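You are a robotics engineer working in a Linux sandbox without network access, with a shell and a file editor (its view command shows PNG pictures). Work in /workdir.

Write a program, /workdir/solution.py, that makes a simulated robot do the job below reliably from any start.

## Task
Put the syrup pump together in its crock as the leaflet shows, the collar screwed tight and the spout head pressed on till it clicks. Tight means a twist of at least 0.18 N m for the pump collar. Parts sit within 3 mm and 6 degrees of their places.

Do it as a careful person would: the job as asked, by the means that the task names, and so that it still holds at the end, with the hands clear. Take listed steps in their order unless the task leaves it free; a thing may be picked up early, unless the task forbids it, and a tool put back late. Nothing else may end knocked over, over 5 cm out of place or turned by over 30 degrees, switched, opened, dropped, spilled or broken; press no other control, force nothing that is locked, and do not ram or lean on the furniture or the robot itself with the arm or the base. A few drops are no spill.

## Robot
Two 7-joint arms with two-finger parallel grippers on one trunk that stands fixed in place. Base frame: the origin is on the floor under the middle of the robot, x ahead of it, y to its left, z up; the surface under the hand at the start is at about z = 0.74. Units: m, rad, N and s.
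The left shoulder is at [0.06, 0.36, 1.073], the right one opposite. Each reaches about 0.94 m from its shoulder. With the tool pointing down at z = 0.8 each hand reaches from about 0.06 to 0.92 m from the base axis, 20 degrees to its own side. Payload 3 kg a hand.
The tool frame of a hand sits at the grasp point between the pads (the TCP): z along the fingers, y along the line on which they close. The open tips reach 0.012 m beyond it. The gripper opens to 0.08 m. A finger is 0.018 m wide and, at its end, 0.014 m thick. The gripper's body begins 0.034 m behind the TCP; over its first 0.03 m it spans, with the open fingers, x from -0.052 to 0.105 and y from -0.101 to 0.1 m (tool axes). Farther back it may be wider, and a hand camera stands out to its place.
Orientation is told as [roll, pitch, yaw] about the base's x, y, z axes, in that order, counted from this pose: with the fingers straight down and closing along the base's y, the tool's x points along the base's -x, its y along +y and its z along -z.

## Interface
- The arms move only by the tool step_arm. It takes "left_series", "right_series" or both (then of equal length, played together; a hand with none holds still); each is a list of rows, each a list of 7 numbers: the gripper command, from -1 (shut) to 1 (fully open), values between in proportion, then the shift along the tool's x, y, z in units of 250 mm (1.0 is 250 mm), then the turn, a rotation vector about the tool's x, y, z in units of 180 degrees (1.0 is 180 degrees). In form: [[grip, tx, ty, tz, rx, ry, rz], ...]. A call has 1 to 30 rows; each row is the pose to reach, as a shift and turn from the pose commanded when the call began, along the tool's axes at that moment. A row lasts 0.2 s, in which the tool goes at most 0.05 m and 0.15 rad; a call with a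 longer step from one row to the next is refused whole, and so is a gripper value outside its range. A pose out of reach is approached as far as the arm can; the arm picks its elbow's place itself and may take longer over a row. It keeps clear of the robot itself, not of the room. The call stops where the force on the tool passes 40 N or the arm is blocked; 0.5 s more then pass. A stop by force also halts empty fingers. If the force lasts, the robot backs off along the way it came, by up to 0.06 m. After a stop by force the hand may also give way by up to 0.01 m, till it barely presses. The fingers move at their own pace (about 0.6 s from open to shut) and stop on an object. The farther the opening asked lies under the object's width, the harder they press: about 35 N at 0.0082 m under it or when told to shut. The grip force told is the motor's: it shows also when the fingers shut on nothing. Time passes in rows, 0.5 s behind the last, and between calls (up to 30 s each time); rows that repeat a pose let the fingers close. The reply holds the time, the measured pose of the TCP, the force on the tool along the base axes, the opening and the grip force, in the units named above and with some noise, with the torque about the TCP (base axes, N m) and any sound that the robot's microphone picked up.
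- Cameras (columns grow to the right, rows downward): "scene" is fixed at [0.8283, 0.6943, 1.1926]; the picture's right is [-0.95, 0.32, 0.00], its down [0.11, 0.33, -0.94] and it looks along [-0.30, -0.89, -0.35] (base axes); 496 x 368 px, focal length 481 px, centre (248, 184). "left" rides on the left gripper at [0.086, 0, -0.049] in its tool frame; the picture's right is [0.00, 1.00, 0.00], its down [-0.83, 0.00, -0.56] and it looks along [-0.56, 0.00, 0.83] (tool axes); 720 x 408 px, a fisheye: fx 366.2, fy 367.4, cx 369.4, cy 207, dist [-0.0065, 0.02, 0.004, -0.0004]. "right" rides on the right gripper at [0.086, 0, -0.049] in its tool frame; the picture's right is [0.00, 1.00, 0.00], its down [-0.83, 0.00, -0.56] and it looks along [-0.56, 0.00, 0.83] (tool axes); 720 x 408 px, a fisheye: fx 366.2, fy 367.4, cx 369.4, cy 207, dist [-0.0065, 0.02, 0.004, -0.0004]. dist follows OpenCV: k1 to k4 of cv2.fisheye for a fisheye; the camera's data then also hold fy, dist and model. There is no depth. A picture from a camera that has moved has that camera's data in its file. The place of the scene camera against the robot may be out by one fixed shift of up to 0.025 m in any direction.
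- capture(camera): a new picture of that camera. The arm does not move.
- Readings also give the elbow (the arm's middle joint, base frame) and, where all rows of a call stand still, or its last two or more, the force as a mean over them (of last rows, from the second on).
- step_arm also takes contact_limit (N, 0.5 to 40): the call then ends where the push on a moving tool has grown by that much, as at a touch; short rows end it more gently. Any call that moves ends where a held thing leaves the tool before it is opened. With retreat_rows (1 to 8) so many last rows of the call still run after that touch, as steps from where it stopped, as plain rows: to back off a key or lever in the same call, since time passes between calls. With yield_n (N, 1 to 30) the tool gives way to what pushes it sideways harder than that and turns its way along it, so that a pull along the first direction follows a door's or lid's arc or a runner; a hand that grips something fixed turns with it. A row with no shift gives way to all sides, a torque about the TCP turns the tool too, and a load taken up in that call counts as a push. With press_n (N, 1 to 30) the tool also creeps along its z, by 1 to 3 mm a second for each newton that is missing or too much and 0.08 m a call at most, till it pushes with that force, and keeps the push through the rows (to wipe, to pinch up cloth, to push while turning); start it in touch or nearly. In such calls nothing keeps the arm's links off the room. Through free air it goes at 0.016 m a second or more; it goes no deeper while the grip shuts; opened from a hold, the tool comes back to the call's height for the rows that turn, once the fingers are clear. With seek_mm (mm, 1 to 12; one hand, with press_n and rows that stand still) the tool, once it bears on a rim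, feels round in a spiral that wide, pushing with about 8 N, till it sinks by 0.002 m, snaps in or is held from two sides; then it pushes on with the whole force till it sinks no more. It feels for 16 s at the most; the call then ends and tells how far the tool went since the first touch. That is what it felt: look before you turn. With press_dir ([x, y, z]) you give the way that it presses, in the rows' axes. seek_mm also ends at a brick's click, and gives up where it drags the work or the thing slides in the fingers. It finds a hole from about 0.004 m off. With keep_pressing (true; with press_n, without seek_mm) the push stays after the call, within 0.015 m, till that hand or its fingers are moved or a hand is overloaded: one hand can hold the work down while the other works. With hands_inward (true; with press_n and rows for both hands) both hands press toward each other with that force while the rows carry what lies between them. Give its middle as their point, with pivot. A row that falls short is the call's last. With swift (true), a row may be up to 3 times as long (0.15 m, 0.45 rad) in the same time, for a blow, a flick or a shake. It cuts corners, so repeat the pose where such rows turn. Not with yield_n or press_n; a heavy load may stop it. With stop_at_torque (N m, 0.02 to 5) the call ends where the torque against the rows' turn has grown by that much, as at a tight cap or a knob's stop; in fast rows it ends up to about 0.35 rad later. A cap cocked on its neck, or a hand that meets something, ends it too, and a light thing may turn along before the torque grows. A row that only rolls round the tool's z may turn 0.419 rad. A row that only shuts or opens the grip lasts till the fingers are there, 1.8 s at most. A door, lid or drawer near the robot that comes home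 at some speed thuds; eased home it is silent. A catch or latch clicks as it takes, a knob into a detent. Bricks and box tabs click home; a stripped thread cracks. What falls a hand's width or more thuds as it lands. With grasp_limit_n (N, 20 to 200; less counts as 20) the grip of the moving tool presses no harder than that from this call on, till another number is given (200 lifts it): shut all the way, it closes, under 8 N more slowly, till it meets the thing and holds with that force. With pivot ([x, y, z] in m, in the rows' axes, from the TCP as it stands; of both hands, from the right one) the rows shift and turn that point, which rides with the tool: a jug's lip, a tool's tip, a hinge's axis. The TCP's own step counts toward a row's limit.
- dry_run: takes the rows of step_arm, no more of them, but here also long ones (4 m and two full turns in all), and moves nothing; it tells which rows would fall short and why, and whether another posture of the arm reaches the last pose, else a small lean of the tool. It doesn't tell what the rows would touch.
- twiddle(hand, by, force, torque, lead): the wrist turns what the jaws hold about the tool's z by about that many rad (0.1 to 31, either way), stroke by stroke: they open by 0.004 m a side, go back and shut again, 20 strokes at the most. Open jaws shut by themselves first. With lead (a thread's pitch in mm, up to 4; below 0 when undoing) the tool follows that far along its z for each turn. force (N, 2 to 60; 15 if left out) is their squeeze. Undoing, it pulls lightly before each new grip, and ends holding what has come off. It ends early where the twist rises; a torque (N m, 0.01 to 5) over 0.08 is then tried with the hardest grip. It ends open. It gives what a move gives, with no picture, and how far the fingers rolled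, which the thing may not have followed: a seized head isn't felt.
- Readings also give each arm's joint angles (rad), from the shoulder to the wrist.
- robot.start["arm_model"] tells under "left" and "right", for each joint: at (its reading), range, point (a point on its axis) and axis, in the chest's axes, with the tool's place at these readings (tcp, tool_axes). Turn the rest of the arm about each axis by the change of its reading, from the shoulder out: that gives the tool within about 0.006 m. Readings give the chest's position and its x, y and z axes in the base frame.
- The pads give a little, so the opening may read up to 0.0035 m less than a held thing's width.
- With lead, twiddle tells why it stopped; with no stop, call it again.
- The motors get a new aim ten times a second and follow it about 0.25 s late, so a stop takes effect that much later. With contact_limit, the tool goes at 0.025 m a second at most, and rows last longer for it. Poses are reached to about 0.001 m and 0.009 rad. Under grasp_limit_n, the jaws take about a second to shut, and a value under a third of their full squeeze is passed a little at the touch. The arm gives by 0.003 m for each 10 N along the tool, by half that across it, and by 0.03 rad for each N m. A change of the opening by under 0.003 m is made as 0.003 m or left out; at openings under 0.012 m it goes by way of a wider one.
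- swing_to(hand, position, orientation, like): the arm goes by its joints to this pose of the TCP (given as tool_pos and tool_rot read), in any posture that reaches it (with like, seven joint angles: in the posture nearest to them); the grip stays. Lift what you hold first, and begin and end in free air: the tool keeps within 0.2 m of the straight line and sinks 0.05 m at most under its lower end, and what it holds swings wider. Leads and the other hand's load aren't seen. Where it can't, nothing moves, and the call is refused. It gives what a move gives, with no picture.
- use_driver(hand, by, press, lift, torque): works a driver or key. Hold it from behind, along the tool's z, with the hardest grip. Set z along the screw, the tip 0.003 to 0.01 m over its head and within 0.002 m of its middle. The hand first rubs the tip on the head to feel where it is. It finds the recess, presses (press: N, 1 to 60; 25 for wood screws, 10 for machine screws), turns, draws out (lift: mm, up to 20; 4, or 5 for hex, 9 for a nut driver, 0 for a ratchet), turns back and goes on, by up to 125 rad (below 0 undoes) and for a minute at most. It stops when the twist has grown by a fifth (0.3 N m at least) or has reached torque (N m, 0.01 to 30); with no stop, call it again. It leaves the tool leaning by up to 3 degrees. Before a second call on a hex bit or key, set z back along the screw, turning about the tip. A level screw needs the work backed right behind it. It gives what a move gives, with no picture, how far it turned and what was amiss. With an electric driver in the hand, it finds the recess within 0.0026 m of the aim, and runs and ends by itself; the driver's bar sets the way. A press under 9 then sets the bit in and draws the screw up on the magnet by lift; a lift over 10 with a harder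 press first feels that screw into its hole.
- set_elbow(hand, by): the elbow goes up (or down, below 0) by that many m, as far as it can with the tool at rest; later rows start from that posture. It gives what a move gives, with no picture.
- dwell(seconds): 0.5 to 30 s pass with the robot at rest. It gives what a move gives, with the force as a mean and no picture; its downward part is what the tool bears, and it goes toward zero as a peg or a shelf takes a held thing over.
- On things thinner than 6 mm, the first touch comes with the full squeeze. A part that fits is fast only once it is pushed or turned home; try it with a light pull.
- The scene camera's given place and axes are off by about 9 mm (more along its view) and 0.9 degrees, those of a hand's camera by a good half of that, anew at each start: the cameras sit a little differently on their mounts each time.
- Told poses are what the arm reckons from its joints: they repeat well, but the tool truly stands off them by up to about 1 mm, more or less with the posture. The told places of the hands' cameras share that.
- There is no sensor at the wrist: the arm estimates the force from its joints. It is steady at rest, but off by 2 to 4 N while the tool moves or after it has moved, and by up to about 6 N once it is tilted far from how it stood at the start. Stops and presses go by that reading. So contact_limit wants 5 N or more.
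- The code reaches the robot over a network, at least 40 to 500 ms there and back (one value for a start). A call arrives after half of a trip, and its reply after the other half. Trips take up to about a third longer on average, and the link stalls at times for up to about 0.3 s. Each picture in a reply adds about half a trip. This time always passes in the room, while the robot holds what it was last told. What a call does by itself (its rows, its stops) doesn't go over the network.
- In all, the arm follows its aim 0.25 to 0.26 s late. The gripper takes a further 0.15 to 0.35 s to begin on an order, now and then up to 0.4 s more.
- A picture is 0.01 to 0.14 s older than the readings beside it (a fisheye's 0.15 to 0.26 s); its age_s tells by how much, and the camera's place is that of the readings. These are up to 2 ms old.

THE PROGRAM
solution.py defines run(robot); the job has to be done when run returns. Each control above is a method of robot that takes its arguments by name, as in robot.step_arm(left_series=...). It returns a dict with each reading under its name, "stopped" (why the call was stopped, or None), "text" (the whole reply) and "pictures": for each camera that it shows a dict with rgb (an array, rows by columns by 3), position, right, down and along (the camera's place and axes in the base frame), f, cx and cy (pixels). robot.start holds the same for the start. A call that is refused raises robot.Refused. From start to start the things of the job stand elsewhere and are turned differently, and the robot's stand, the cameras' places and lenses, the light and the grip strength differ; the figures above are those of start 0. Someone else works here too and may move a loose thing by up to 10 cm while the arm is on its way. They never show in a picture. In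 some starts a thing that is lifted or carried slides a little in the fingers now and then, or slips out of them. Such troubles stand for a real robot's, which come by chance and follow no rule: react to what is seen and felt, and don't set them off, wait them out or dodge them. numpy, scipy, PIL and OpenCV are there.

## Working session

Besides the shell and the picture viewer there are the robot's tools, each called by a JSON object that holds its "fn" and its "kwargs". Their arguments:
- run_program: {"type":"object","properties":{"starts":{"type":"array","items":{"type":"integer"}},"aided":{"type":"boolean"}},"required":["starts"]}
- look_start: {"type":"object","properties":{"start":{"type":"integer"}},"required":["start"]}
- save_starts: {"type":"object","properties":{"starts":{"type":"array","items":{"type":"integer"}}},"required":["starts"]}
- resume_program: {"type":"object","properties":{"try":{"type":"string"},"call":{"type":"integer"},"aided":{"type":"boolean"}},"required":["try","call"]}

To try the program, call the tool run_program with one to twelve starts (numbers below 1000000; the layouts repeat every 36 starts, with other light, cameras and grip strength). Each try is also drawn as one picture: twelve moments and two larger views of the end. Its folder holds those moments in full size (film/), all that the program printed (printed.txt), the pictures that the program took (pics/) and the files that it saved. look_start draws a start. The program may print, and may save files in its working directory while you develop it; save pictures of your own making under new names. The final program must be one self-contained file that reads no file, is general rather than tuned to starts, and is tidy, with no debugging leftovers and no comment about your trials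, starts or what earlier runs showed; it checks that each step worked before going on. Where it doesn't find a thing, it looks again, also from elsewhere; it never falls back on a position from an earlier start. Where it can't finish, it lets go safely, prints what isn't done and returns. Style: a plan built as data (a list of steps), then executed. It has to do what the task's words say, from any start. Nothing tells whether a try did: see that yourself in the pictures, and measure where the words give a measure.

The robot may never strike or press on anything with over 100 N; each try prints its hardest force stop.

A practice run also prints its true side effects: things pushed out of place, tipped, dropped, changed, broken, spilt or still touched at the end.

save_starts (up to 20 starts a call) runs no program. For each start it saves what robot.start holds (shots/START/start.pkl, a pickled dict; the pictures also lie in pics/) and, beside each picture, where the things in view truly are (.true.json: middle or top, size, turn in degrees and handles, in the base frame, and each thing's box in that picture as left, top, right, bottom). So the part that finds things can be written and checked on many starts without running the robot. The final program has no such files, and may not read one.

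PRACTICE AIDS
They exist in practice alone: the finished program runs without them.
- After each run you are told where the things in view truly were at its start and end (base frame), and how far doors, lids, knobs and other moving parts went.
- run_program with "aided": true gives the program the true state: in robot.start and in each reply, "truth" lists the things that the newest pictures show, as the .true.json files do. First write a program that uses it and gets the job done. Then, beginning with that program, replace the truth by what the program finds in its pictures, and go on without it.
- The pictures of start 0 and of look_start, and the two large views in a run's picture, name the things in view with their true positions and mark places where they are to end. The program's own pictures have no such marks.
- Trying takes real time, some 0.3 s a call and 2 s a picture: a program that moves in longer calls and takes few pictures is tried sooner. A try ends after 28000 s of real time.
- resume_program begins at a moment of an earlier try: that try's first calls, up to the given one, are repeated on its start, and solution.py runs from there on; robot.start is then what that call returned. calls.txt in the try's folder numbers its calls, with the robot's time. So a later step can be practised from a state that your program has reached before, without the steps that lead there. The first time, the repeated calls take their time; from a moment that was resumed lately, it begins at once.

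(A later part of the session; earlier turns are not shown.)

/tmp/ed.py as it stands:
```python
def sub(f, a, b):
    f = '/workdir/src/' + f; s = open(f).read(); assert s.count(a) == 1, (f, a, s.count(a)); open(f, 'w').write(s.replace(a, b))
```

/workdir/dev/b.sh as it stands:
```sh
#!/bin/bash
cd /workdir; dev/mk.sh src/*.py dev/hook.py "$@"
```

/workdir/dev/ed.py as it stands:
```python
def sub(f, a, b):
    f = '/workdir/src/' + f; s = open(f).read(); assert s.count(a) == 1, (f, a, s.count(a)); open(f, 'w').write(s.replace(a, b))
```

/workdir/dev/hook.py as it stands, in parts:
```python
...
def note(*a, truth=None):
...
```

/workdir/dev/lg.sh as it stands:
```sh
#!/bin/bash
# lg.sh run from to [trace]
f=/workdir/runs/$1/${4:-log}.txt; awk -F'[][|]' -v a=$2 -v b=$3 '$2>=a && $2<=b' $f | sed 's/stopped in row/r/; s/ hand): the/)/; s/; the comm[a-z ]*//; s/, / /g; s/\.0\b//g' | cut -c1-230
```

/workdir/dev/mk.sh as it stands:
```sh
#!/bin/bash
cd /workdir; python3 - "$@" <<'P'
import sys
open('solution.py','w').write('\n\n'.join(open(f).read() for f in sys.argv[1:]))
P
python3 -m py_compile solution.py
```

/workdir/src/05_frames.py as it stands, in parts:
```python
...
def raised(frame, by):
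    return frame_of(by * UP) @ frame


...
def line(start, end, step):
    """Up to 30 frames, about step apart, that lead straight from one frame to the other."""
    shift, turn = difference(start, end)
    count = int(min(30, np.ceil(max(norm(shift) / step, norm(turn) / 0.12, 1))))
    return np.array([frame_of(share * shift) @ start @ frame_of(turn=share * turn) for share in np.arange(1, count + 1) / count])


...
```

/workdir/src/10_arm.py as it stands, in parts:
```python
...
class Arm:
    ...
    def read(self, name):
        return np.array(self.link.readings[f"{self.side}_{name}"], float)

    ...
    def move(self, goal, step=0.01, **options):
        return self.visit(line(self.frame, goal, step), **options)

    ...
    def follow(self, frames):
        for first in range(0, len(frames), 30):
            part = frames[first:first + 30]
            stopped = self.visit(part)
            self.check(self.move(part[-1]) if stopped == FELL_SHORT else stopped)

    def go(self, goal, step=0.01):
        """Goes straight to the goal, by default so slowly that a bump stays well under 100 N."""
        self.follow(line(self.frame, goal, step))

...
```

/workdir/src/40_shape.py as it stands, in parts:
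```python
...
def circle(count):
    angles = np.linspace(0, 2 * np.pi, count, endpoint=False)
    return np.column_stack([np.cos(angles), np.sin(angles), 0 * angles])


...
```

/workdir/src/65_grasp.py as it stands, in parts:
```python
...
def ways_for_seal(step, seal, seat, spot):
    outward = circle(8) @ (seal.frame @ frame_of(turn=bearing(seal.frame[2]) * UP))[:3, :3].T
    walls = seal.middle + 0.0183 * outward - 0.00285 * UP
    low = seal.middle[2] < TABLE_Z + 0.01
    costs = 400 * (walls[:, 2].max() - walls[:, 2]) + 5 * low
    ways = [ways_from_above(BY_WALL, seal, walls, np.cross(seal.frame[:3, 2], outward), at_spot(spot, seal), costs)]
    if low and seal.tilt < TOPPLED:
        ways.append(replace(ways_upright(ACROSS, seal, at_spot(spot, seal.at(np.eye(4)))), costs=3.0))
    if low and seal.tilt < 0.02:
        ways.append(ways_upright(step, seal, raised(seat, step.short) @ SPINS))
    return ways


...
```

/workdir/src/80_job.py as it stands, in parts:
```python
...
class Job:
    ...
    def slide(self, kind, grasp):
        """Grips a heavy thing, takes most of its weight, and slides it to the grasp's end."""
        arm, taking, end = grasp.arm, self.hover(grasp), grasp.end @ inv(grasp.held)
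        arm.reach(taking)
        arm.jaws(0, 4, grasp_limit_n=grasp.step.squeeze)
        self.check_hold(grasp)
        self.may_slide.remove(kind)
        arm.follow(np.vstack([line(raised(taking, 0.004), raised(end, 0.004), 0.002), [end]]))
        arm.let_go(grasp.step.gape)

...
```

{"fn": "run_program", "kwargs": {"starts": [1,2,4,16,31,32], "aided": true}}

```text
start 1: the program ran to its end; ended at 569 s after 288 calls; force stops 0; side effects: none; picture: runs/074_start1/film.png
truly, at the start (base frame, m): neck seal middle [0.605, 0.117, 0.759], turned -128.0 degrees; pump barrel middle [0.873, 0.249, 0.796], turned -23.0 degrees; valve ball middle [0.445, 0.102, 0.748], turned -41.0 degrees; pump spring middle [0.615, 0.261, 0.765], turned 152.0 degrees; pump plunger middle [0.517, 0.089, 0.779], turned -162.0 degrees; portion ring middle [0.595, -0.167, 0.747], turned -33.0 degrees; pump collar middle [0.419, -0.165, 0.752], turned 34.0 degrees; spout head middle [0.413, 0.014, 0.755], turned 1.0 degrees; syrup pump leaflet middle [0.732, -0.271, 0.873], turned -130.0 degrees; valve rest middle [0.624, 0.142, 0.75], turned -128.0 degrees; syrup crock middle [0.601, -0.035, 0.809], turned -135.0 degrees; drying block middle [0.76, 0.095, 0.765], turned -135.0 degrees; orange granola card middle [0.837, 0.457, 0.771], turned -135.0 degrees
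truly, at the end (base frame, m): neck seal middle [0.601, -0.036, 0.88], turned -167.0 degrees; pump barrel middle [0.873, 0.249, 0.796], turned -23.0 degrees; valve ball middle [0.445, 0.102, 0.748], turned -41.0 degrees; pump spring middle [0.615, 0.261, 0.765], turned 152.0 degrees; pump plunger middle [0.517, 0.089, 0.779], turned -162.0 degrees; portion ring middle [0.595, -0.167, 0.747], turned -33.0 degrees; pump collar middle [0.419, -0.165, 0.752], turned 34.0 degrees; spout head middle [0.413, 0.014, 0.755], turned 1.0 degrees
The pump is put together, the collar is tight and the spout head has clicked.
cpu 29 calls 288 views 46

start 2: the program ran to its end; ended at 506 s after 285 calls; force stops 0; side effects: none; picture: runs/074_start2/film.png
truly, at the start (base frame, m): neck seal middle [0.603, 0.05, 0.759], turned -126.0 degrees; pump barrel middle [0.676, 0.023, 0.796], turned 145.0 degrees; valve ball middle [0.861, 0.131, 0.748], turned -150.0 degrees; pump spring middle [0.686, 0.242, 0.765], turned 145.0 degrees; pump plunger middle [0.465, -0.075, 0.779], turned 151.0 degrees; portion ring middle [0.474, -0.003, 0.747], turned 25.0 degrees; pump collar middle [0.506, -0.214, 0.752], turned -141.0 degrees; spout head middle [0.345, -0.137, 0.755], turned 62.0 degrees; syrup crock middle [0.601, -0.106, 0.809], turned -135.0 degrees; valve rest middle [0.622, 0.076, 0.75], turned -126.0 degrees; syrup pump leaflet middle [0.838, -0.32, 0.873], turned -140.0 degrees; drying block middle [0.76, 0.025, 0.765], turned -135.0 degrees
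truly, at the end (base frame, m): neck seal middle [0.601, -0.106, 0.88], turned 113.0 degrees; pump barrel middle [0.676, 0.023, 0.796], turned 145.0 degrees; valve ball middle [0.861, 0.131, 0.748], turned -150.0 degrees; pump spring middle [0.686, 0.242, 0.765], turned 145.0 degrees; pump plunger middle [0.465, -0.075, 0.779], turned 151.0 degrees; portion ring middle [0.474, -0.003, 0.747], turned 25.0 degrees; pump collar middle [0.506, -0.214, 0.752], turned -141.0 degrees; spout head middle [0.345, -0.137, 0.755], turned 62.0 degrees
The pump is put together, the collar is tight and the spout head has clicked.
cpu 29 calls 285 views 46

start 4: the program ran to its end; ended at 791 s after 398 calls; force stops 0; side effects: none; picture: runs/074_start4/film.png
truly, at the start (base frame, m): neck seal middle [0.489, 0.115, 0.759], turned -79.0 degrees; pump barrel middle [0.47, 0.351, 0.796], turned 50.0 degrees; valve ball middle [0.524, -0.119, 0.748], turned -144.0 degrees; pump spring middle [0.581, -0.089, 0.765], turned 151.0 degrees; pump plunger middle [0.411, 0.086, 0.779], turned -30.0 degrees; portion ring middle [0.451, -0.214, 0.747], turned -31.0 degrees; pump collar middle [0.428, 0.009, 0.752], turned -13.0 degrees; spout head middle [0.544, -0.242, 0.755], turned -88.0 degrees; drying block middle [0.57, 0.205, 0.765], turned -90.0 degrees; valve rest middle [0.483, 0.146, 0.75], turned -79.0 degrees; syrup crock middle [0.55, 0.0, 0.809], turned -90.0 degrees; hopper seal middle [0.508, 0.516, 0.747], turned -90.0 degrees; teal muesli card middle [0.412, 0.515, 0.771], turned -90.0 degrees; syrup pump leaflet middle [0.854, 0.028, 0.873], turned -83.0 degrees; hopper lid middle [0.626, 0.558, 0.754], turned -90.0 degrees; orange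 granola card middle [0.368, 0.515, 0.771], turned -90.0 degrees
truly, at the end (base frame, m): neck seal middle [0.55, 0.0, 0.88], turned -105.0 degrees; pump barrel middle [0.47, 0.351, 0.796], turned 50.0 degrees; valve ball middle [0.524, -0.119, 0.748], turned -144.0 degrees; pump spring middle [0.581, -0.089, 0.765], turned 151.0 degrees; pump plunger middle [0.411, 0.086, 0.779], turned -30.0 degrees; portion ring middle [0.451, -0.214, 0.747], turned -31.0 degrees; pump collar middle [0.428, 0.009, 0.752], turned -13.0 degrees; spout head middle [0.544, -0.242, 0.755], turned -88.0 degrees; orange granola card middle [0.368, 0.515, 0.771], turned -90.0 degrees; teal muesli card middle [0.412, 0.515, 0.771], turned -90.0 degrees; card holder middle [0.39, 0.515, 0.751], turned -90.0 degrees; wheel housing middle [0.508, 0.608, 0.77], turned -90.0 degrees; wheel knob middle [0.4, 0.628, 0.75], turned -90.0 degrees; hopper seal middle [0.508, 0.516, 0.747], turned -90.0 degrees; paddle wheel middle [0.399, 0.71, 0.759], turned -90.0 degrees; dispenser chute middle [0.508, 0.7, 0.758], turned -90.0 degrees
[135|252|v25] TROUBLE room had to be made at the neck seal || T [0.489, 0.115, 0.759] tilt 0 yaw -79.0 z [0.756, 0.762]
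The pump is put together, the collar is tight and the spout head has clicked.
cpu 86 calls 398 views 66

start 16: the program ran to its end; ended at 569 s after 278 calls; force stops 1, the hardest at 40 N; side effects: none; picture: runs/074_start16/film.png
truly, at the start (base frame, m): neck seal middle [0.59, 0.07, 0.759], turned -124.0 degrees; pump barrel middle [0.501, 0.001, 0.796], turned 139.0 degrees; valve ball middle [0.748, 0.192, 0.748], turned -64.0 degrees; pump spring middle [0.712, 0.094, 0.765], turned -79.0 degrees; pump plunger middle [0.682, 0.042, 0.779], turned 64.0 degrees; portion ring middle [0.723, -0.121, 0.747], turned -27.0 degrees; pump collar middle [0.505, -0.269, 0.752], turned -128.0 degrees; spout head middle [0.514, -0.118, 0.755], turned -158.0 degrees; valve rest middle [0.608, 0.096, 0.75], turned -124.0 degrees; syrup crock middle [0.636, -0.071, 0.809], turned -135.0 degrees; drying block middle [0.795, 0.06, 0.765], turned -135.0 degrees; syrup pump leaflet middle [0.84, -0.283, 0.873], turned -126.0 degrees
truly, at the end (base frame, m): neck seal middle [0.637, -0.071, 0.88], turned -97.0 degrees; pump barrel middle [0.501, 0.001, 0.796], turned 139.0 degrees; valve ball middle [0.748, 0.192, 0.748], turned -64.0 degrees; pump spring middle [0.712, 0.094, 0.765], turned -79.0 degrees; pump plunger middle [0.682, 0.042, 0.779], turned 64.0 degrees; portion ring middle [0.723, -0.121, 0.747], turned -27.0 degrees; pump collar middle [0.505, -0.269, 0.752], turned -128.0 degrees; spout head middle [0.514, -0.118, 0.755], turned -158.0 degrees
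The pump is put together, the collar is tight and the spout head has clicked.
cpu 30 calls 278 views 46

start 31: the program ran to its end; ended at 735 s after 394 calls; force stops 1, the hardest at 40 N; side effects: none; picture: runs/074_start31/film.png
truly, at the start (base frame, m): neck seal middle [0.631, 0.067, 0.759], turned -146.0 degrees; pump barrel middle [0.53, 0.079, 0.796], turned 11.0 degrees; valve ball middle [0.445, 0.003, 0.748], turned 72.0 degrees; pump spring middle [0.64, 0.173, 0.765], turned -21.0 degrees; pump plunger middle [0.551, -0.218, 0.779], turned 141.0 degrees; portion ring middle [0.605, -0.224, 0.747], turned -46.0 degrees; pump collar middle [0.46, -0.226, 0.752], turned -80.0 degrees; spout head middle [0.395, -0.103, 0.755], turned -102.0 degrees; syrup crock middle [0.601, -0.106, 0.809], turned -135.0 degrees; valve rest middle [0.658, 0.085, 0.75], turned -146.0 degrees; syrup pump leaflet middle [0.812, -0.319, 0.873], turned -139.0 degrees
truly, at the end (base frame, m): neck seal middle [0.574, -0.133, 0.88], turned 89.0 degrees; pump barrel middle [0.53, 0.079, 0.796], turned 11.0 degrees; valve ball middle [0.445, 0.003, 0.748], turned 72.0 degrees; pump spring middle [0.64, 0.173, 0.765], turned -21.0 degrees; pump plunger middle [0.551, -0.218, 0.779], turned 141.0 degrees; portion ring middle [0.605, -0.224, 0.747], turned -46.0 degrees; pump collar middle [0.46, -0.226, 0.752], turned -80.0 degrees; spout head middle [0.395, -0.103, 0.755], turned -102.0 degrees
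[135|238|v25] TROUBLE room had to be made at the neck seal || T [0.631, 0.067, 0.759] tilt 0 yaw -146.0 z [0.756, 0.762]
The pump is put together, the collar is tight and the spout head has clicked.
cpu 69 calls 394 views 66

start 32: the program ran to its end; ended at 544 s after 280 calls; force stops 0; side effects: none; picture: runs/074_start32/film.png
truly, at the start (base frame, m): neck seal middle [0.354, 0.425, 0.759], turned -88.0 degrees; pump barrel middle [0.426, 0.595, 0.796], turned 123.0 degrees; valve ball middle [0.418, 0.386, 0.748], turned -7.0 degrees; pump spring middle [0.607, 0.363, 0.765], turned -47.0 degrees; pump plunger middle [0.486, 0.422, 0.779], turned 37.0 degrees; portion ring middle [0.428, 0.16, 0.747], turned 93.0 degrees; pump collar middle [0.31, 0.218, 0.752], turned -16.0 degrees; spout head middle [0.33, 0.331, 0.755], turned 104.0 degrees; valve rest middle [0.353, 0.457, 0.75], turned -88.0 degrees; syrup crock middle [0.5, 0.3, 0.809], turned -90.0 degrees; drying block middle [0.549, 0.489, 0.765], turned -105.0 degrees; syrup pump leaflet middle [0.787, 0.338, 0.873], turned -77.0 degrees
truly, at the end (base frame, m): neck seal middle [0.5, 0.3, 0.88], turned 136.0 degrees; pump barrel middle [0.426, 0.595, 0.796], turned 123.0 degrees; valve ball middle [0.418, 0.386, 0.748], turned -7.0 degrees; pump spring middle [0.607, 0.363, 0.765], turned -47.0 degrees; pump plunger middle [0.486, 0.422, 0.779], turned 37.0 degrees; portion ring middle [0.428, 0.16, 0.747], turned 93.0 degrees; pump collar middle [0.31, 0.218, 0.752], turned -16.0 degrees; spout head middle [0.33, 0.331, 0.755], turned 104.0 degrees; valve rest middle [0.352, 0.457, 0.75], turned -88.0 degrees; syrup crock middle [0.5, 0.3, 0.809], turned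 -90.0 degrees; drying block middle [0.549, 0.489, 0.765], turned -105.0 degrees
The pump is put together, the collar is tight and the spout head has clicked.
cpu 27 calls 280 views 46
```

```bash
cd /workdir; cat > dev/sl.sh <<'P'
#!/bin/bash
# sl.sh RUN: seal lines
for d in /workdir/runs/$1_*; do echo "== $(basename $d)"; grep -E "grasp|stroke|examined|below|holds|TROUBLE|on seat|room|MOVED" $d/log.txt | sed -E 's/\|[0-9]+\|v[0-9]+\]/]/; s/neck seal //; s/ yaw [-0-9.]+ z \[[^]]*\]//; s/, / /g; s/\.0\b//g; s/0\.([0-9]{3})/.\1/g' | cut -c1-130; done
P
chmod +x dev/sl.sh; dev/sl.sh 074
```

```text
== 074_start1
[122] grasp tip up right 9.79 .4356 25.21 25.21
[140] MOVED [.605 .117 .759] [.604 .118 .766] 25
[140] stroke [1.4 0.1 2.5] [-0 -0.1 1.7] || T [.604 .118 .766] tilt 25
[141] MOVED [.604 .118 .766] [.602 .123 .758] 29
[141] stroke [1 1.7 0.2] [-0.1 -0.2 -2.3] || T [.602 .123 .758] tilt 29
[163] examined .8738 [.6016 .1222 .7574] 27.64 || T [.602 .123 .758] tilt 29
[163] grasp lay aside right 1.487 .8898 8.538e-07 8.538e-07
[182] holds .0059 || T [.603 .123 0.76] tilt 24
[187] MOVED [.516 -0.18 .755] [.518 -0.18 .746] 4
[189] MOVED [.518 -0.18 .743] [.524 -.176 .743] 0
[190] MOVED [.524 -.176 .743] [.511 -.183 .743] 0
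[194] below [np.float64(0.45) np.float64(0.01)] || T [.512 -.182 .743] tilt 0 err [-0.5 -0.2 0]
[214] examined .9428 [.5111 -.1818 .7428] 0 || T [.512 -.182 .743] tilt 0
[214] grasp centre right .7843 5.336e-06 0 0
[230] holds .0178 || T [.512 -.183 .743] tilt 0
[233] holds .0182 || T [.601 -.036 .906] tilt 0
[243] holds .0178 || T [.601 -.035 .881] tilt 0
[282] on seat .8284 [0.2 -0.2 1.6] [-0.3 0.8 -135] || T [.601 -.036 0.88] tilt 1 err [-0.4 1.2 -0.4]
== 074_start16
[115] grasp tip up right 12.57 1.009 25.21 25.21
[132] MOVED [0.59 0.07 .759] [0.59 .071 .766] 25
[132] stroke [-3.5 1.8 3.3] [-0.1 0.3 1.3] || T [0.59 .071 .766] tilt 25
[133] MOVED [0.59 .071 .766] [.588 .074 0.76] 21
[133] stroke [-1.2 1.6 1.7] [-0.1 -0.8 -1.7] || T [.588 .074 0.76] tilt 21
[155] examined .8554 [.5892 .0736 .7589] 20.47 || T [.588 .074 0.76] tilt 21
[155] grasp lay aside left 3.643 .8204 5.73 5.73
[171] MOVED [.588 .075 .758] [.592 .074 .759] 28
[171] MOVED valve rest [.609 .095 0.75] [.614 .095 0.75] 0
[172] MOVED [.592 .074 .759] [.589 .073 .764] 13
[172] holds .0046 || T [.589 .073 .764] tilt 13
[178] MOVED [.593 -.235 .755] [.593 -.235 .747] 13
[180] MOVED [.593 -.235 .747] [.593 -.235 .743] 0
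[181] MOVED [.593 -.235 .743] [.598 -.229 .743] 0
[182] MOVED [.598 -.229 .743] [.587 -0.24 .743] 0
[186] below [np.float64(0.44) np.float64(0.02)] || T [.588 -.239 .743] tilt 0 err [0.6 -0.2 0]
[207] examined .9506 [.5884 -.2391 .7428] 0 || T [.588 -.239 .743] tilt 0
[207] grasp centre right .8202 .0008474 0 1.207e-06
[223] holds .0178 || T [.587 -.239 .743] tilt 0
[226] holds .0175 || T [.637 -0.07 .903] tilt 1
[236] holds .0175 || T [.637 -.071 0.88] tilt 0
[272] on seat .8116 [0 -0.4 1.8] [-2.1 -0.2 -134.5] || T [.637 -.071 0.88] tilt 0 err [0 -0.3 -0.2]
== 074_start2
[117] grasp tip up right 9.991 .6153 25.21 25.21
[135] MOVED [.603 0.05 .759] [.603 .051 .766] 25
[135] stroke [0.5 0.2 3.7] [0.3 -0.4 1.6] || T [.603 .051 .766] tilt 25
[136] MOVED [.603 .051 .766] [.601 .056 .758] 29
[136] stroke [0.2 -2.9 1.1] [.3503 -.4311 -1.357] || T [.601 .056 .758] tilt 29
[158] examined .882 [.6009 .0551 .7577] 27.89 || T [.601 .056 .758] tilt 29
[158] grasp lay aside left .7915 .2187 0 0
[176] holds .0059 || T [.601 .054 .759] tilt 25
[183] MOVED [.505 0.08 .756] [.506 .079 .745] 0
[185] MOVED [.506 0.08 .743] [.499 .084 .743] 0
[186] MOVED [.499 .084 .743] [.514 .075 .743] 0
[190] below [np.float64(0.47)] || T [.511 .076 .743] tilt 0 err [0.4 0.2 0]
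[210] examined .9609 [.5111 .0756 .7428] 0 || T [.511 .076 .743] tilt 0
[210] grasp centre right .8378 3.154e-05 0 1.479e-06
[229] holds .0175 || T [.511 .076 .743] tilt 0
[232] holds .0175 || T [.601 -.106 .907] tilt 0
[240] holds .0175 || T [.601 -.106 .881] tilt 0
[279] on seat 0.8 [-0.1 -0.1 1.4] [-0.4 -0.7 -135.5] || T [.601 -.106 0.88] tilt 0 err [-0.1 -0.3 -0.6]
== 074_start31
[118] room crock [0 0 0] 13.11 False
[118] room crock [-0 0 0] 9.468 .581
[118] room crock [-0 -0 0] 9.026 .5803
[118] room crock [0 -0 0] 9.026 .5902
[118] room crock [0 -0 0] 9.026 .6044
[118] room block [0 0 0] 11.84 False
[118] room block [0 0 0] 11.84 False
[118] room block [0 0 0] 11.84 False
[118] room block [-0 0 0] 11.84 False
[118] room block [-0 -0 0] 12.42 False
[118] room block [0 -0 0] 11.84 False
[118] room block [0 -0 0] 11.84 False
[130] holds crock .0468 || T [.601 -.106 .809] tilt 0
[131] MOVED syrup crock [.601 -.106 .809] [.574 -.133 .809] 0
[135] TROUBLE room had to be made at the || T [.631 .067 .759] tilt 0
[207] on seat -.002605 [13.9 21.5 16.4] [-15.2 41.7 -133.4] || T [.631 .067 .759] tilt 0 err [-43.6 -178.6 135.8]
[228] examined .9425 [.631 .0665 .7588] 0 || T [.631 .067 .759] tilt 0
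[228] grasp tip up left 8.918 .1207 25.21 25.21
[245] MOVED [.631 .067 .759] [.632 .066 .767] 26
[245] stroke [-0.7 -1.5 3.4] [.3268 -.4278 .8632] || T [.632 .066 .767] tilt 26
[246] MOVED [.632 .066 .767] [.634 .065 0.76] 19
[246] stroke [-1.1 -0.1 0.1] [-0.5 0.7 -1.6] || T [.634 .065 0.76] tilt 19
[267] examined .9144 [.6342 .0646 .7593] 19.72 || T [.634 .065 0.76] tilt 19
[267] grasp lay aside left .6589 .09234 0 0
[285] holds .0049 || T [.633 .065 .765] tilt 3
[290] MOVED [.397 -.036 .756] [.398 -.036 .744] 2
[292] MOVED [.398 -.036 .743] [.403 -.043 .743] 0
[293] MOVED [.403 -.043 .743] [.393 -.029 .743] 0
[297] below [np.float64(0.45) np.float64(0.03) np.float64(0.03)] || T [.394 -.031 .743] tilt 0 err [0.1 -0.2 0]
[318] examined .9473 [.3932 -.0307 .7428] 0 || T [.394 -.031 .743] tilt 0
[318] grasp centre right .7418 8.908e-05 0 0
[336] holds .0176 || T [.394 -.031 .743] tilt 0
[339] holds .0176 || T [.574 -.133 .907] tilt 0
[349] holds .0176 || T [.574 -.134 .881] tilt 0
[388] on seat .8223 [-0.2 -0.6 1.7] [-0.2 -0.1 -134.5] || T [.574 -.133 0.88] tilt 0 err [-0.4 0.8 -0.3]
== 074_start32
[116] grasp tip up left 13.36 .2874 25.21 25.21
[131] MOVED [.354 .425 .759] [.355 .424 .766] 25
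[131] stroke [0.4 -0.6 1.2] [-.5786 -.1849 .7632] || T [.355 .424 .766] tilt 25
[132] MOVED [.355 .424 .766] [.356 .421 .758] 29
[132] stroke [-0.5 -1 0.5] [0.1 0.4 -0.2] || T [.356 .421 .758] tilt 29
[153] examined .854 [.3546 .4199 .7582] 28.68 || T [.356 .421 .758] tilt 29
[153] grasp lay aside left 5.817 .0971 11.46 11.46
[171] holds .0034 || T [.358 .419 .764] tilt 4
[176] MOVED [.367 .172 0.76] [.367 .173 .744] 4
[179] MOVED [.367 .172 .743] [.363 .163 .743] 0
[180] MOVED [.363 .163 .743] [.368 .168 .746] 10
[184] below [np.float64(0.45) np.float64(0.02)] || T [.368 .168 .743] tilt 0 err [-0.9 -0.6 0]
[204] examined .9545 [.3666 .1675 .7428] 0 || T [.368 .168 .743] tilt 0
[204] grasp centre left 1.759 3.095e-05 0 8.538e-07
[222] holds .0178 || T [.368 .168 .743] tilt 0
[225] holds .0178 || T [.499 .299 .907] tilt 0
[235] holds .0178 || T [.501 .299 0.88] tilt 1
[274] on seat .8156 [-0.1 -0.2 1.8] [0.1 -1.7 179.5] || T [0.5 0.3 0.88] tilt 0 err [-0.8 -0.6 -0.2]
== 074_start4
[117] room crock [0 0 0] 14.17 False
[117] room crock [0 0 0] 16 False
[117] room crock [0 0 0] 22.06 False
[117] room crock [-0 0 0] 25.76 False
[117] room crock [-0 -0 0] 11.62 .5899
[117] room block [0 0 0] 14.17 False
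[117] room block [0 0 0] 14.17 False
[117] room block [0 0 0] 14.17 False
[117] room block [-0 0 0] 14.17 False
[117] room block [0 -0 0] 17.46 False
[117] room block [0 -0 0] 14.17 False
[129] holds crock .047 || T [0.55 0 .809] tilt 0
[130] MOVED syrup crock [0.55 0 .809] [.537 -.013 .819] 14
[133] MOVED syrup crock [.537 -.014 .819] [0.55 -.001 .809] 0
[135] TROUBLE room had to be made at the || T [.489 .115 .759] tilt 0
[207] on seat .003995 [-4.8 23.5 5.6] [-29.8 61.2 -162.8] || T [.489 .115 .759] tilt 0 err [56.9 -92.8 125.4]
[228] examined .9565 [.4894 .1146 .7588] 0 || T [.489 .115 .759] tilt 0
[228] room block [0 0 0] 14.01 False
[228] room block [0 0 0] 14.01 False
[228] room block [0 0 0] 14.01 False
[228] room block [-0 0 0] 14.01 False
[228] room block [0 -0 0] 17.24 False
[228] room block [0 -0 0] 14.01 False
[228] grasp tip up right 14.01 2.711 25.21 25.21
[246] MOVED [.489 .115 .759] [.491 .116 .766] 25
[246] stroke [-0.6 -0.2 4.2] [-0.2 0.3 0.8] || T [.491 .116 .766] tilt 25
[247] MOVED [.491 .116 .766] [.494 .121 .758] 29
[247] stroke [-2.6 -0.7 2.6] [-.9794 -.2822 -.757] || T [.494 .121 .758] tilt 29
[269] examined .896 [.494 .1201 .7579] 28.99 || T [.494 0.12 .758] tilt 29
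[269] grasp lay aside left .6058 .06345 1.207e-06 1.479e-06
[287] holds .0059 || T [.494 0.12 .759] tilt 26
[292] MOVED [.425 -.124 .755] [.427 -.124 .744] 1
[294] MOVED [.427 -.124 .743] [.435 -.128 .743] 0
[295] MOVED [.435 -.128 .743] [.419 -.122 .743] 0
[299] below [np.float64(0.46)] || T [0.42 -.122 .743] tilt 0 err [0.2 -0.3 0]
[320] examined .9595 [.4205 -.121 .7428] 0 || T [0.42 -.122 .743] tilt 0
[320] grasp centre right .7579 1.439e-06 0 8.538e-07
[338] holds .0178 || T [.421 -.122 .743] tilt 0
[341] holds .0178 || T [0.55 -.001 .906] tilt 0
[351] holds .0178 || T [0.55 0 .881] tilt 0
[392] on seat .8185 [-0 -0.2 1.9] [0.7 -0.9 -179.5] || T [0.55 0 0.88] tilt 0 err [-0.4 0.4 -0.1]
```

```bash
cd /workdir; dev/lg.sh 074_start4 126 135 trace | cut -c1-150; echo; dev/lg.sh 074_start31 128 135 trace | cut -c1-150; grep -h "force" runs/074_start{16,31}/log.txt | grep -v contact | cut -c1-250
```

```text
[126|235.5] step_arm 1  r [0.5494 0.0005 0.8765] [-0.005 0 0.525] [-2 0 2.4] 0.0759 0.3 Mz 0.17   T [0.489 0.115 0.759] 0 -79
[127|236.4] step_arm 1  r [0.5508 -0.0001 0.8778] [0.003 0.004 0.524] [-1.9 -1 1.7] 0.0759 0 Mz 0.1   T [0.489 0.115 0.759] 0 -79
[128|238.3] step_arm 4 grasp_limit_n=40 r [0.55 0.0007 0.8776] [0 0.004 0.525] [-3.8 1.3 1.9] 0.047 33.1 Mz 0.12   T [0.489 0.115 0.759] 0 -79
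[129|239.6] step_arm 3  r [0.5501 0.0008 0.8776] [0 0.004 0.525] [-4.9 0.9 2.1] 0.047 33 Mz 0.1   T [0.489 0.115 0.759] 0 -79
[130|244.3] step_arm 20  r [0.5258 -0.0222 0.8853] [0.031 -0.012 0.517] [-0.4 7.5 12.2] 0.047 32.7 Mz -0.15   T [0.489 0.115 0.759] 0 -79
[131|245.3] step_arm 1  r [0.5251 -0.0239 0.8842] [-0.005 -0.016 0.527] [-0.1 9.4 24.4] 0.0478 32.7 Mz 0.06   T [0.489 0.115 0.759] 0 -79
[132|246.2] step_arm 1  r [0.5252 -0.024 0.8842] [-0.007 -0.015 0.527] [0.2 9.2 23.9] 0.0475 33.3 Mz 0.2   T [0.489 0.115 0.759] 0 -79
[133|249.1] step_arm 3  r [0.5268 -0.0238 0.8839] [-0.003 -0.016 0.529] [-1.1 -0.4 0.5] 0.0756 0 Mz 0.11   T [0.489 0.115 0.759] 0 -79
[134|250.4] step_arm 3  r [0.5218 -0.0298 0.885] [-0.028 0.01 0.529] [-2.1 0.7 -1.2] 0.0756 0.1 Mz -0.2   T [0.489 0.115 0.759] 0 -79
[135|252.1] step_arm 5  r [0.5222 -0.0297 0.9291] [-0.028 0.01 0.529] [-1.3 0.2 0.9] 0.0756 0 Mz -0.21   T [0.489 0.115 0.759] 0 -79

[128|224.2] step_arm 1  r [0.6007 -0.106 0.8768] [0 0.003 -1.047] [0.2 0.4 -0.7] 0.076 0 Mz 0.15   T [0.631 0.067 0.759] 0 -146
[129|226.6] step_arm 4 grasp_limit_n=40 r [0.601 -0.1058 0.8767] [0 0.004 -1.046] [0.9 0.9 -1] 0.0468 40.7 Mz 0.26   T [0.631 0.067 0.759] 0 -146
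[130|227.9] step_arm 3  r [0.6009 -0.1059 0.8766] [0.002 0.004 -1.046] [-3.3 -0.6 1.5] 0.0468 40.7 Mz 0.28   T [0.631 0.067 0.759] 0 -146
[131|232.5] step_arm 20  r [0.5746 -0.1322 0.8765] [-0.004 -0.005 -1.045] [-2.4 -1.5 -1.1] 0.0468 40.8 Mz 0.09   T [0.631 0.067 0.759] 0 -146
[132|233.5] step_arm 1  r [0.5745 -0.1323 0.8765] [-0.002 -0.005 -1.045] [0.3 0.7 -5.9] 0.0468 41.1 Mz 0.12   T [0.631 0.067 0.759] 0 -146
[133|235.1] step_arm 3  r [0.5744 -0.1324 0.8784] [-0.002 -0.005 -1.045] [0.7 0.6 -0.7] 0.0758 0.2 Mz 0.12   T [0.631 0.067 0.759] 0 -146
[134|236.3] step_arm 3  r [0.5745 -0.1324 0.8931] [-0.002 -0.005 -1.045] [0.3 0.5 -1.2] 0.0758 0 Mz 0.12   T [0.631 0.067 0.759] 0 -146
[135|238] step_arm 5  r [0.5739 -0.133 0.9376] [-0.004 -0.005 -1.045] [-0.1 0.9 -0.6] 0.0758 0 Mz 0.09   T [0.631 0.067 0.759] 0 -146
[171|342|v33]   stop step_arm stopped in row 1 (left hand): the force on the tool passed its limit at 40 N (the readings are from after the  None [0.6072, 0.0716, 0.7746] [0.7, 0.5, -1.4] 0.0099
[235|490|v42]   stop step_arm stopped in row 5 (right hand): the force on the tool changed by as much as was asked; the commanded pose now l None [0.6369, -0.0706, 0.8923] [-0.8, 2.1, 0.8] 0.0175
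[348|659|v62]   stop step_arm stopped in row 4 (right hand): the force on the tool passed its limit at 40 N (the readings are from after the None [0.573, -0.1324, 0.8905] [0.3, 0.4, -0.2] 0.0176
```

```bash
cd /workdir; python3 - <<'P'
exec(open('dev/ed.py').read())
sub('80_job.py','''"""Grips a heavy thing, takes most of its weight, and slides it to the grasp's end."""''','''"""Grips a heavy thing, lifts it just clear of the table, and shifts it to the grasp's end."""''')
sub('80_job.py','''        arm.follow(np.vstack([line(raised(taking, 0.004), raised(end, 0.004), 0.002), [end]]))
''','''        for goal in (taking, end):
            arm.go(raised(goal, 0.011), step=0.002)
            note("slide", arm.read("wrist_force"), truth=(kind, None))
        arm.move(end, step=0.002)
''')
sub('65_grasp.py','''    outward = circle(8) @''','''    outward = circle(16) @''')
sub('65_grasp.py','''costs = 400 * (walls''','''costs = 1500 * (walls''')
P
grep -n "slide\|Slide\|SLIDE" src/*.py | cut -c1-140
```

```text
src/40_shape.py:208:def slide_to_edges(views, body, ways, within, others=()):
src/55_find.py:144:    return fit_pose(views, kind, slide_to_edges(views, body, LEVEL, within, others), others)
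src/55_find.py:155:            body = turned_to_colour(near, body.at(slide_to_edges(near, Body(body.solids[:1], body.frame), LEVEL, kind.vag
src/60_plan.py:36:SLIDE = 0.037
src/60_plan.py:37:SLIDE_BLOCK = Step(BLOCK, "lay aside", tips=0.032, gape=0.08, widths=(0.055, 0.064))
src/60_plan.py:38:SLIDE_BY_NECK = Step(CROCK, "lay aside", tips=0.125, gape=0.076, widths=(0.042, 0.05))
src/60_plan.py:39:SLIDE_BY_COLLAR = Step(CROCK, "lay aside", tips=0.1455, gape=0.076, widths=(0.05, 0.057))
src/70_scene.py:73:        """The short slides of the crock or the block that end in the clear, each with the scene that it would leave."""
src/70_scene.py:75:        step = SLIDE_BLOCK if kind is BLOCK else replace(SLIDE_BY_COLLAR if COLLAR in self.fitted else SLIDE_BY_NECK,
src/70_scene.py:79:        for shift in SLIDE * circle(8):
src/70_scene.py:262:        part = tipped_to_colour(views, part) if kind is SEAL else slide_to_edges(views, part, [UP], 0.008, (self.crock,)
src/80_job.py:16:    far, far_share = fitted(slide_to_edges([view], body.moved(-0.012 * UP), [UP], 0.013))
src/80_job.py:36:        self.may_slide = [CROCK, BLOCK]
src/80_job.py:46:    def slide(self, kind, grasp):
src/80_job.py:52:        self.may_slide.remove(kind)
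src/80_job.py:55:            note("slide", arm.read("wrist_force"), truth=(kind, None))
src/80_job.py:60:        """Slides the crock or the block aside if that makes the step's grasp cost less than this. Returns whether it did."
src/80_job.py:62:        for kind in self.may_slide:
src/80_job.py:65:                slide = grasp and grasp.cost < cost and scene.choose([ways], scene.obstacles(kind))
src/80_job.py:66:                note("room", kind.name, ways.ends[0][:3, 3] - ways.starts[0][:3, 3], grasp and grasp.cost, slide and slide.
src/80_job.py:67:                if slide and slide.crowding < GRAZING:
src/80_job.py:68:                    options.append((grasp.cost + 0.3 * slide.cost, kind, slide, after))
src/80_job.py:70:            _, kind, slide, after = min(options, key=lambda option: option[0])
src/80_job.py:71:            self.slide(kind, slide)
```

```bash
cd /workdir; dev/b.sh; cat > dev/sum.sh <<'P'
#!/bin/bash
# sum.sh RUN: troubles, stops, slips
for d in /workdir/runs/$1_*; do echo "== $(basename $d) $(grep -c . $d/trace.txt)"; grep -E "TROUBLE|passed its limit|left the tool|slide |thud|crack|candidate|swing refused" $d/log.txt | sed -E 's/\|[0-9]+\|v[0-9]+\]/]/; s/ yaw [-0-9.]+ z \[[^]]*\]//; s/, / /g; s/\.0\b//g; s/0\.([0-9]{3})/.\1/g; s/stop step_arm stopped in row/r/; s/the force on the tool passed its limit at/F/; s/\(the readings[a-z ]*//' | cut -c1-150; done
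P
chmod +x dev/sum.sh
```

```text
(no output)
```

{"fn": "run_program", "kwargs": {"starts": [108,109,110,111,112,113], "aided": true}}

```text
start 108: the program ran to its end; ended at 1300 s after 685 calls; force stops 0; side effects: none; picture: runs/075_start108/film.png
truly, at the start (base frame, m): neck seal middle [0.568, 0.063, 0.759], turned -125.0 degrees; pump barrel middle [0.878, 0.013, 0.796], turned -125.0 degrees; valve ball middle [0.709, 0.101, 0.748], turned 151.0 degrees; pump spring middle [0.726, 0.143, 0.765], turned 23.0 degrees; pump plunger middle [0.737, -0.151, 0.779], turned -150.0 degrees; portion ring middle [0.45, -0.054, 0.747], turned 19.0 degrees; pump collar middle [0.492, -0.152, 0.752], turned -26.0 degrees; spout head middle [0.37, -0.149, 0.755], turned -152.0 degrees; syrup crock middle [0.601, -0.106, 0.809], turned -135.0 degrees; syrup pump leaflet middle [0.836, -0.257, 0.873], turned -136.0 degrees; valve rest middle [0.587, 0.089, 0.75], turned -125.0 degrees; drying block middle [0.76, 0.025, 0.765], turned -135.0 degrees; orange granola card middle [0.837, 0.387, 0.771], turned -135.0 degrees; teal muesli card middle [0.868, 0.356, 0.771], turned -135.0 degrees; card holder middle [0.852, 0.371, 0.751], turned -135.0 degrees
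truly, at the end (base frame, m): pump plunger middle [0.601, -0.107, 0.89], turned -133.0 degrees; portion ring middle [0.601, -0.106, 0.899], turned 146.0 degrees; pump collar middle [0.601, -0.106, 0.879], turned -2.0 degrees; spout head middle [0.581, -0.087, 0.932], turned -134.0 degrees
The pump is put together, the collar is tight and the spout head has clicked.
cpu 53 calls 685 views 98

start 109: the program ran to its end; ended at 1362 s after 684 calls; force stops 0; side effects: none; picture: runs/075_start109/film.png
truly, at the start (base frame, m): neck seal middle [0.605, 0.117, 0.759], turned -128.0 degrees; pump barrel middle [0.873, 0.249, 0.796], turned -23.0 degrees; valve ball middle [0.445, 0.102, 0.748], turned -41.0 degrees; pump spring middle [0.615, 0.261, 0.765], turned 152.0 degrees; pump plunger middle [0.517, 0.089, 0.779], turned -162.0 degrees; portion ring middle [0.595, -0.167, 0.747], turned -33.0 degrees; pump collar middle [0.419, -0.165, 0.752], turned 34.0 degrees; spout head middle [0.413, 0.014, 0.755], turned 1.0 degrees; syrup crock middle [0.601, -0.035, 0.809], turned -135.0 degrees; syrup pump leaflet middle [0.732, -0.271, 0.873], turned -130.0 degrees; valve rest middle [0.624, 0.142, 0.75], turned -128.0 degrees; drying block middle [0.76, 0.095, 0.765], turned -135.0 degrees; orange granola card middle [0.837, 0.457, 0.771], turned -135.0 degrees
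truly, at the end (base frame, m): pump plunger middle [0.6, -0.035, 0.89], turned 180.0 degrees; portion ring middle [0.6, -0.034, 0.899], turned 11.0 degrees; pump collar middle [0.601, -0.035, 0.879], turned 74.0 degrees; spout head middle [0.581, -0.015, 0.933], turned -135.0 degrees
The pump is put together, the collar is tight and the spout head has clicked.
cpu 56 calls 684 views 98

start 110: the program ran to its end; ended at 1476 s after 689 calls; force stops 1, the hardest at 64 N; side effects: none; picture: runs/075_start110/film.png
truly, at the start (base frame, m): neck seal middle [0.603, 0.05, 0.759], turned -126.0 degrees; pump barrel middle [0.676, 0.023, 0.796], turned 145.0 degrees; valve ball middle [0.861, 0.131, 0.748], turned -150.0 degrees; pump spring middle [0.686, 0.242, 0.765], turned 145.0 degrees; pump plunger middle [0.465, -0.075, 0.779], turned 151.0 degrees; portion ring middle [0.474, -0.003, 0.747], turned 25.0 degrees; pump collar middle [0.506, -0.214, 0.752], turned -141.0 degrees; spout head middle [0.345, -0.137, 0.755], turned 62.0 degrees; syrup crock middle [0.601, -0.106, 0.809], turned -135.0 degrees; valve rest middle [0.622, 0.076, 0.75], turned -126.0 degrees; drying block middle [0.76, 0.025, 0.765], turned -135.0 degrees; syrup pump leaflet middle [0.838, -0.32, 0.873], turned -140.0 degrees
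truly, at the end (base frame, m): pump plunger middle [0.601, -0.106, 0.89], turned 153.0 degrees; portion ring middle [0.601, -0.106, 0.899], turned 177.0 degrees; pump collar middle [0.601, -0.106, 0.879], turned -36.0 degrees; spout head middle [0.581, -0.087, 0.932], turned -134.0 degrees
The pump is put together, the collar is tight and the spout head has clicked.
cpu 51 calls 689 views 98

start 111: the program ran to its end; ended at 2045 s after 1258 calls; force stops 0; side effects: none; picture: runs/075_start111/film.png
truly, at the start (base frame, m): neck seal middle [0.616, 0.169, 0.759], turned -154.0 degrees; pump barrel middle [0.683, 0.315, 0.796], turned 83.0 degrees; valve ball middle [0.868, 0.289, 0.748], turned -52.0 degrees; pump spring middle [0.715, 0.128, 0.765], turned 67.0 degrees; pump plunger middle [0.657, -0.103, 0.779], turned 36.0 degrees; portion ring middle [0.505, 0.093, 0.747], turned 72.0 degrees; pump collar middle [0.532, -0.05, 0.752], turned 50.0 degrees; spout head middle [0.424, -0.004, 0.755], turned -109.0 degrees; syrup crock middle [0.672, 0.035, 0.809], turned -135.0 degrees; valve rest middle [0.645, 0.183, 0.75], turned -154.0 degrees; syrup pump leaflet middle [0.818, -0.229, 0.873], turned -123.0 degrees
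truly, at the end (base frame, m): pump barrel middle [0.683, 0.315, 0.796], turned 83.0 degrees; valve ball middle [0.868, 0.289, 0.748], turned -52.0 degrees; pump spring middle [0.715, 0.128, 0.765], turned 67.0 degrees; pump plunger middle [0.657, -0.103, 0.779], turned 36.0 degrees; portion ring middle [0.505, 0.093, 0.747], turned 72.0 degrees; pump collar middle [0.532, -0.05, 0.752], turned 50.0 degrees; spout head middle [0.424, -0.004, 0.755], turned -109.0 degrees
[173|308|v33] TROUBLE the left arm stopped: stopped in row 6 (left hand): the held thing left the tool; the commanded pose is now the measured one || T [0.518, 0.165, 0.743] tilt 0 yaw 38.0 z [0.74, 0
[349|592|v60] TROUBLE the neck seal is not in its place || T [0.669, 0.033, 0.756] tilt 180 yaw 93.0 z [0.753, 0.759]
[489|811|v92] TROUBLE the neck seal is not to be seen || T [0.669, 0.033, 0.756] tilt 180 yaw 93.0 z [0.753, 0.759]
[651|1082|v128] TROUBLE the neck seal is not to be seen || T [0.669, 0.033, 0.756] tilt 180 yaw 93.0 z [0.753, 0.759]
[811|1355|v164] TROUBLE the neck seal is not to be seen || T [0.669, 0.033, 0.756] tilt 180 yaw 93.0 z [0.753, 0.759]
[955|1562|v196] TROUBLE the neck seal is not to be seen || T [0.669, 0.033, 0.756] tilt 180 yaw 93.0 z [0.753, 0.759]
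[1112|1821|v232] TROUBLE the neck seal is not to be seen || T [0.669, 0.033, 0.756] tilt 180 yaw 93.0 z [0.753, 0.759]
[1257|2032|v264] TROUBLE the neck seal is not to be seen || T [0.669, 0.033, 0.756] tilt 180 yaw 93.0 z [0.753, 0.759]
too many
cpu 284 calls 1258 views 265

start 112: the program ran to its end; ended at 1793 s after 905 calls; force stops 1, the hardest at 40 N; side effects: none; picture: runs/075_start112/film.png
truly, at the start (base frame, m): neck seal middle [0.489, 0.115, 0.759], turned -79.0 degrees; pump barrel middle [0.47, 0.351, 0.796], turned 50.0 degrees; valve ball middle [0.524, -0.119, 0.748], turned -144.0 degrees; pump spring middle [0.581, -0.089, 0.765], turned 151.0 degrees; pump plunger middle [0.411, 0.086, 0.779], turned -30.0 degrees; portion ring middle [0.451, -0.214, 0.747], turned -31.0 degrees; pump collar middle [0.428, 0.009, 0.752], turned -13.0 degrees; spout head middle [0.544, -0.242, 0.755], turned -88.0 degrees; drying block middle [0.57, 0.205, 0.765], turned -90.0 degrees; valve rest middle [0.483, 0.146, 0.75], turned -79.0 degrees; syrup crock middle [0.55, 0.0, 0.809], turned -90.0 degrees; hopper seal middle [0.508, 0.516, 0.747], turned -90.0 degrees; syrup pump leaflet middle [0.854, 0.028, 0.873], turned -83.0 degrees; hopper lid middle [0.626, 0.558, 0.754], turned -90.0 degrees; teal muesli card middle [0.412, 0.515, 0.771], turned -90.0 degrees; orange granola card middle [0.368, 0.515, 0.771], turned -90.0 degrees
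truly, at the end (base frame, m): pump plunger middle [0.524, -0.025, 0.89], turned 37.0 degrees; portion ring middle [0.524, -0.025, 0.899], turned -20.0 degrees; pump collar middle [0.524, -0.026, 0.879], turned 123.0 degrees; spout head middle [0.497, -0.025, 0.932], turned -90.0 degrees; orange granola card middle [0.368, 0.515, 0.771], turned -90.0 degrees; teal muesli card middle [0.412, 0.515, 0.771], turned -90.0 degrees; card holder middle [0.39, 0.515, 0.751], turned -90.0 degrees; wheel housing middle [0.508, 0.608, 0.77], turned -90.0 degrees; wheel knob middle [0.4, 0.628, 0.75], turned -90.0 degrees; hopper seal middle [0.508, 0.516, 0.747], turned -90.0 degrees; paddle wheel middle [0.399, 0.71, 0.759], turned -90.0 degrees; dispenser chute middle [0.508, 0.7, 0.758], turned -90.0 degrees; clear hopper middle [0.622, 0.685, 0.792], turned -90.0 degrees; hopper lid middle [0.626, 0.558, 0.754], turned -90.0 degrees
[140|255|v25] TROUBLE room had to be made at the neck seal || T [0.489, 0.115, 0.759] tilt 0 yaw -79.0 z [0.756, 0.762]
[593|1130|v94] TROUBLE the collar is not where it was || T [0.364, 0.006, 0.752] tilt 0 yaw -19.0 z [0.74, 0.764]
The pump is put together, the collar is tight and the spout head has clicked.
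cpu 127 calls 905 views 142

start 113: the program ran to its end; ended at 1734 s after 959 calls; force stops 0; side effects: none; picture: runs/075_start113/film.png
truly, at the start (base frame, m): neck seal middle [0.593, 0.14, 0.759], turned -158.0 degrees; pump barrel middle [0.758, 0.23, 0.796], turned 86.0 degrees; valve ball middle [0.675, -0.078, 0.748], turned 60.0 degrees; pump spring middle [0.802, -0.063, 0.765], turned -24.0 degrees; pump plunger middle [0.534, 0.092, 0.779], turned -96.0 degrees; portion ring middle [0.383, -0.103, 0.747], turned -123.0 degrees; pump collar middle [0.429, -0.205, 0.752], turned 100.0 degrees; spout head middle [0.436, 0.063, 0.755], turned -97.0 degrees; valve rest middle [0.623, 0.152, 0.75], turned -158.0 degrees; drying block middle [0.76, 0.095, 0.765], turned -135.0 degrees; syrup crock middle [0.601, -0.035, 0.809], turned -135.0 degrees; syrup pump leaflet middle [0.82, -0.257, 0.873], turned -130.0 degrees; teal muesli card middle [0.868, 0.426, 0.771], turned -135.0 degrees; orange granola card middle [0.837, 0.457, 0.771], turned -135.0 degrees; card holder middle [0.852, 0.442, 0.751], turned -135.0 degrees
truly, at the end (base frame, m): pump plunger middle [0.601, -0.037, 0.89], turned 134.0 degrees; portion ring middle [0.601, -0.038, 0.899], turned 27.0 degrees; pump collar middle [0.6, -0.037, 0.879], turned 140.0 degrees; spout head middle [0.58, -0.019, 0.932], turned -132.0 degrees
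[304|527|v48] TROUBLE the left arm stopped: stopped in row 7 (left hand): the held thing left the tool; the commanded pose is now the measured one || T [0.758, 0.23, 0.796] tilt 0 yaw 88.0 z [0.74, 0.
[432|738|v73] TROUBLE the left arm stopped: stopped in row 5 (left hand): the held thing left the tool; the commanded pose is now the measured one || T [0.76, 0.227, 0.798] tilt 4 yaw 96.0 z [0.74, 0.
The pump is put together, the collar is tight and the spout head has clicked.
cpu 91 calls 959 views 148
```

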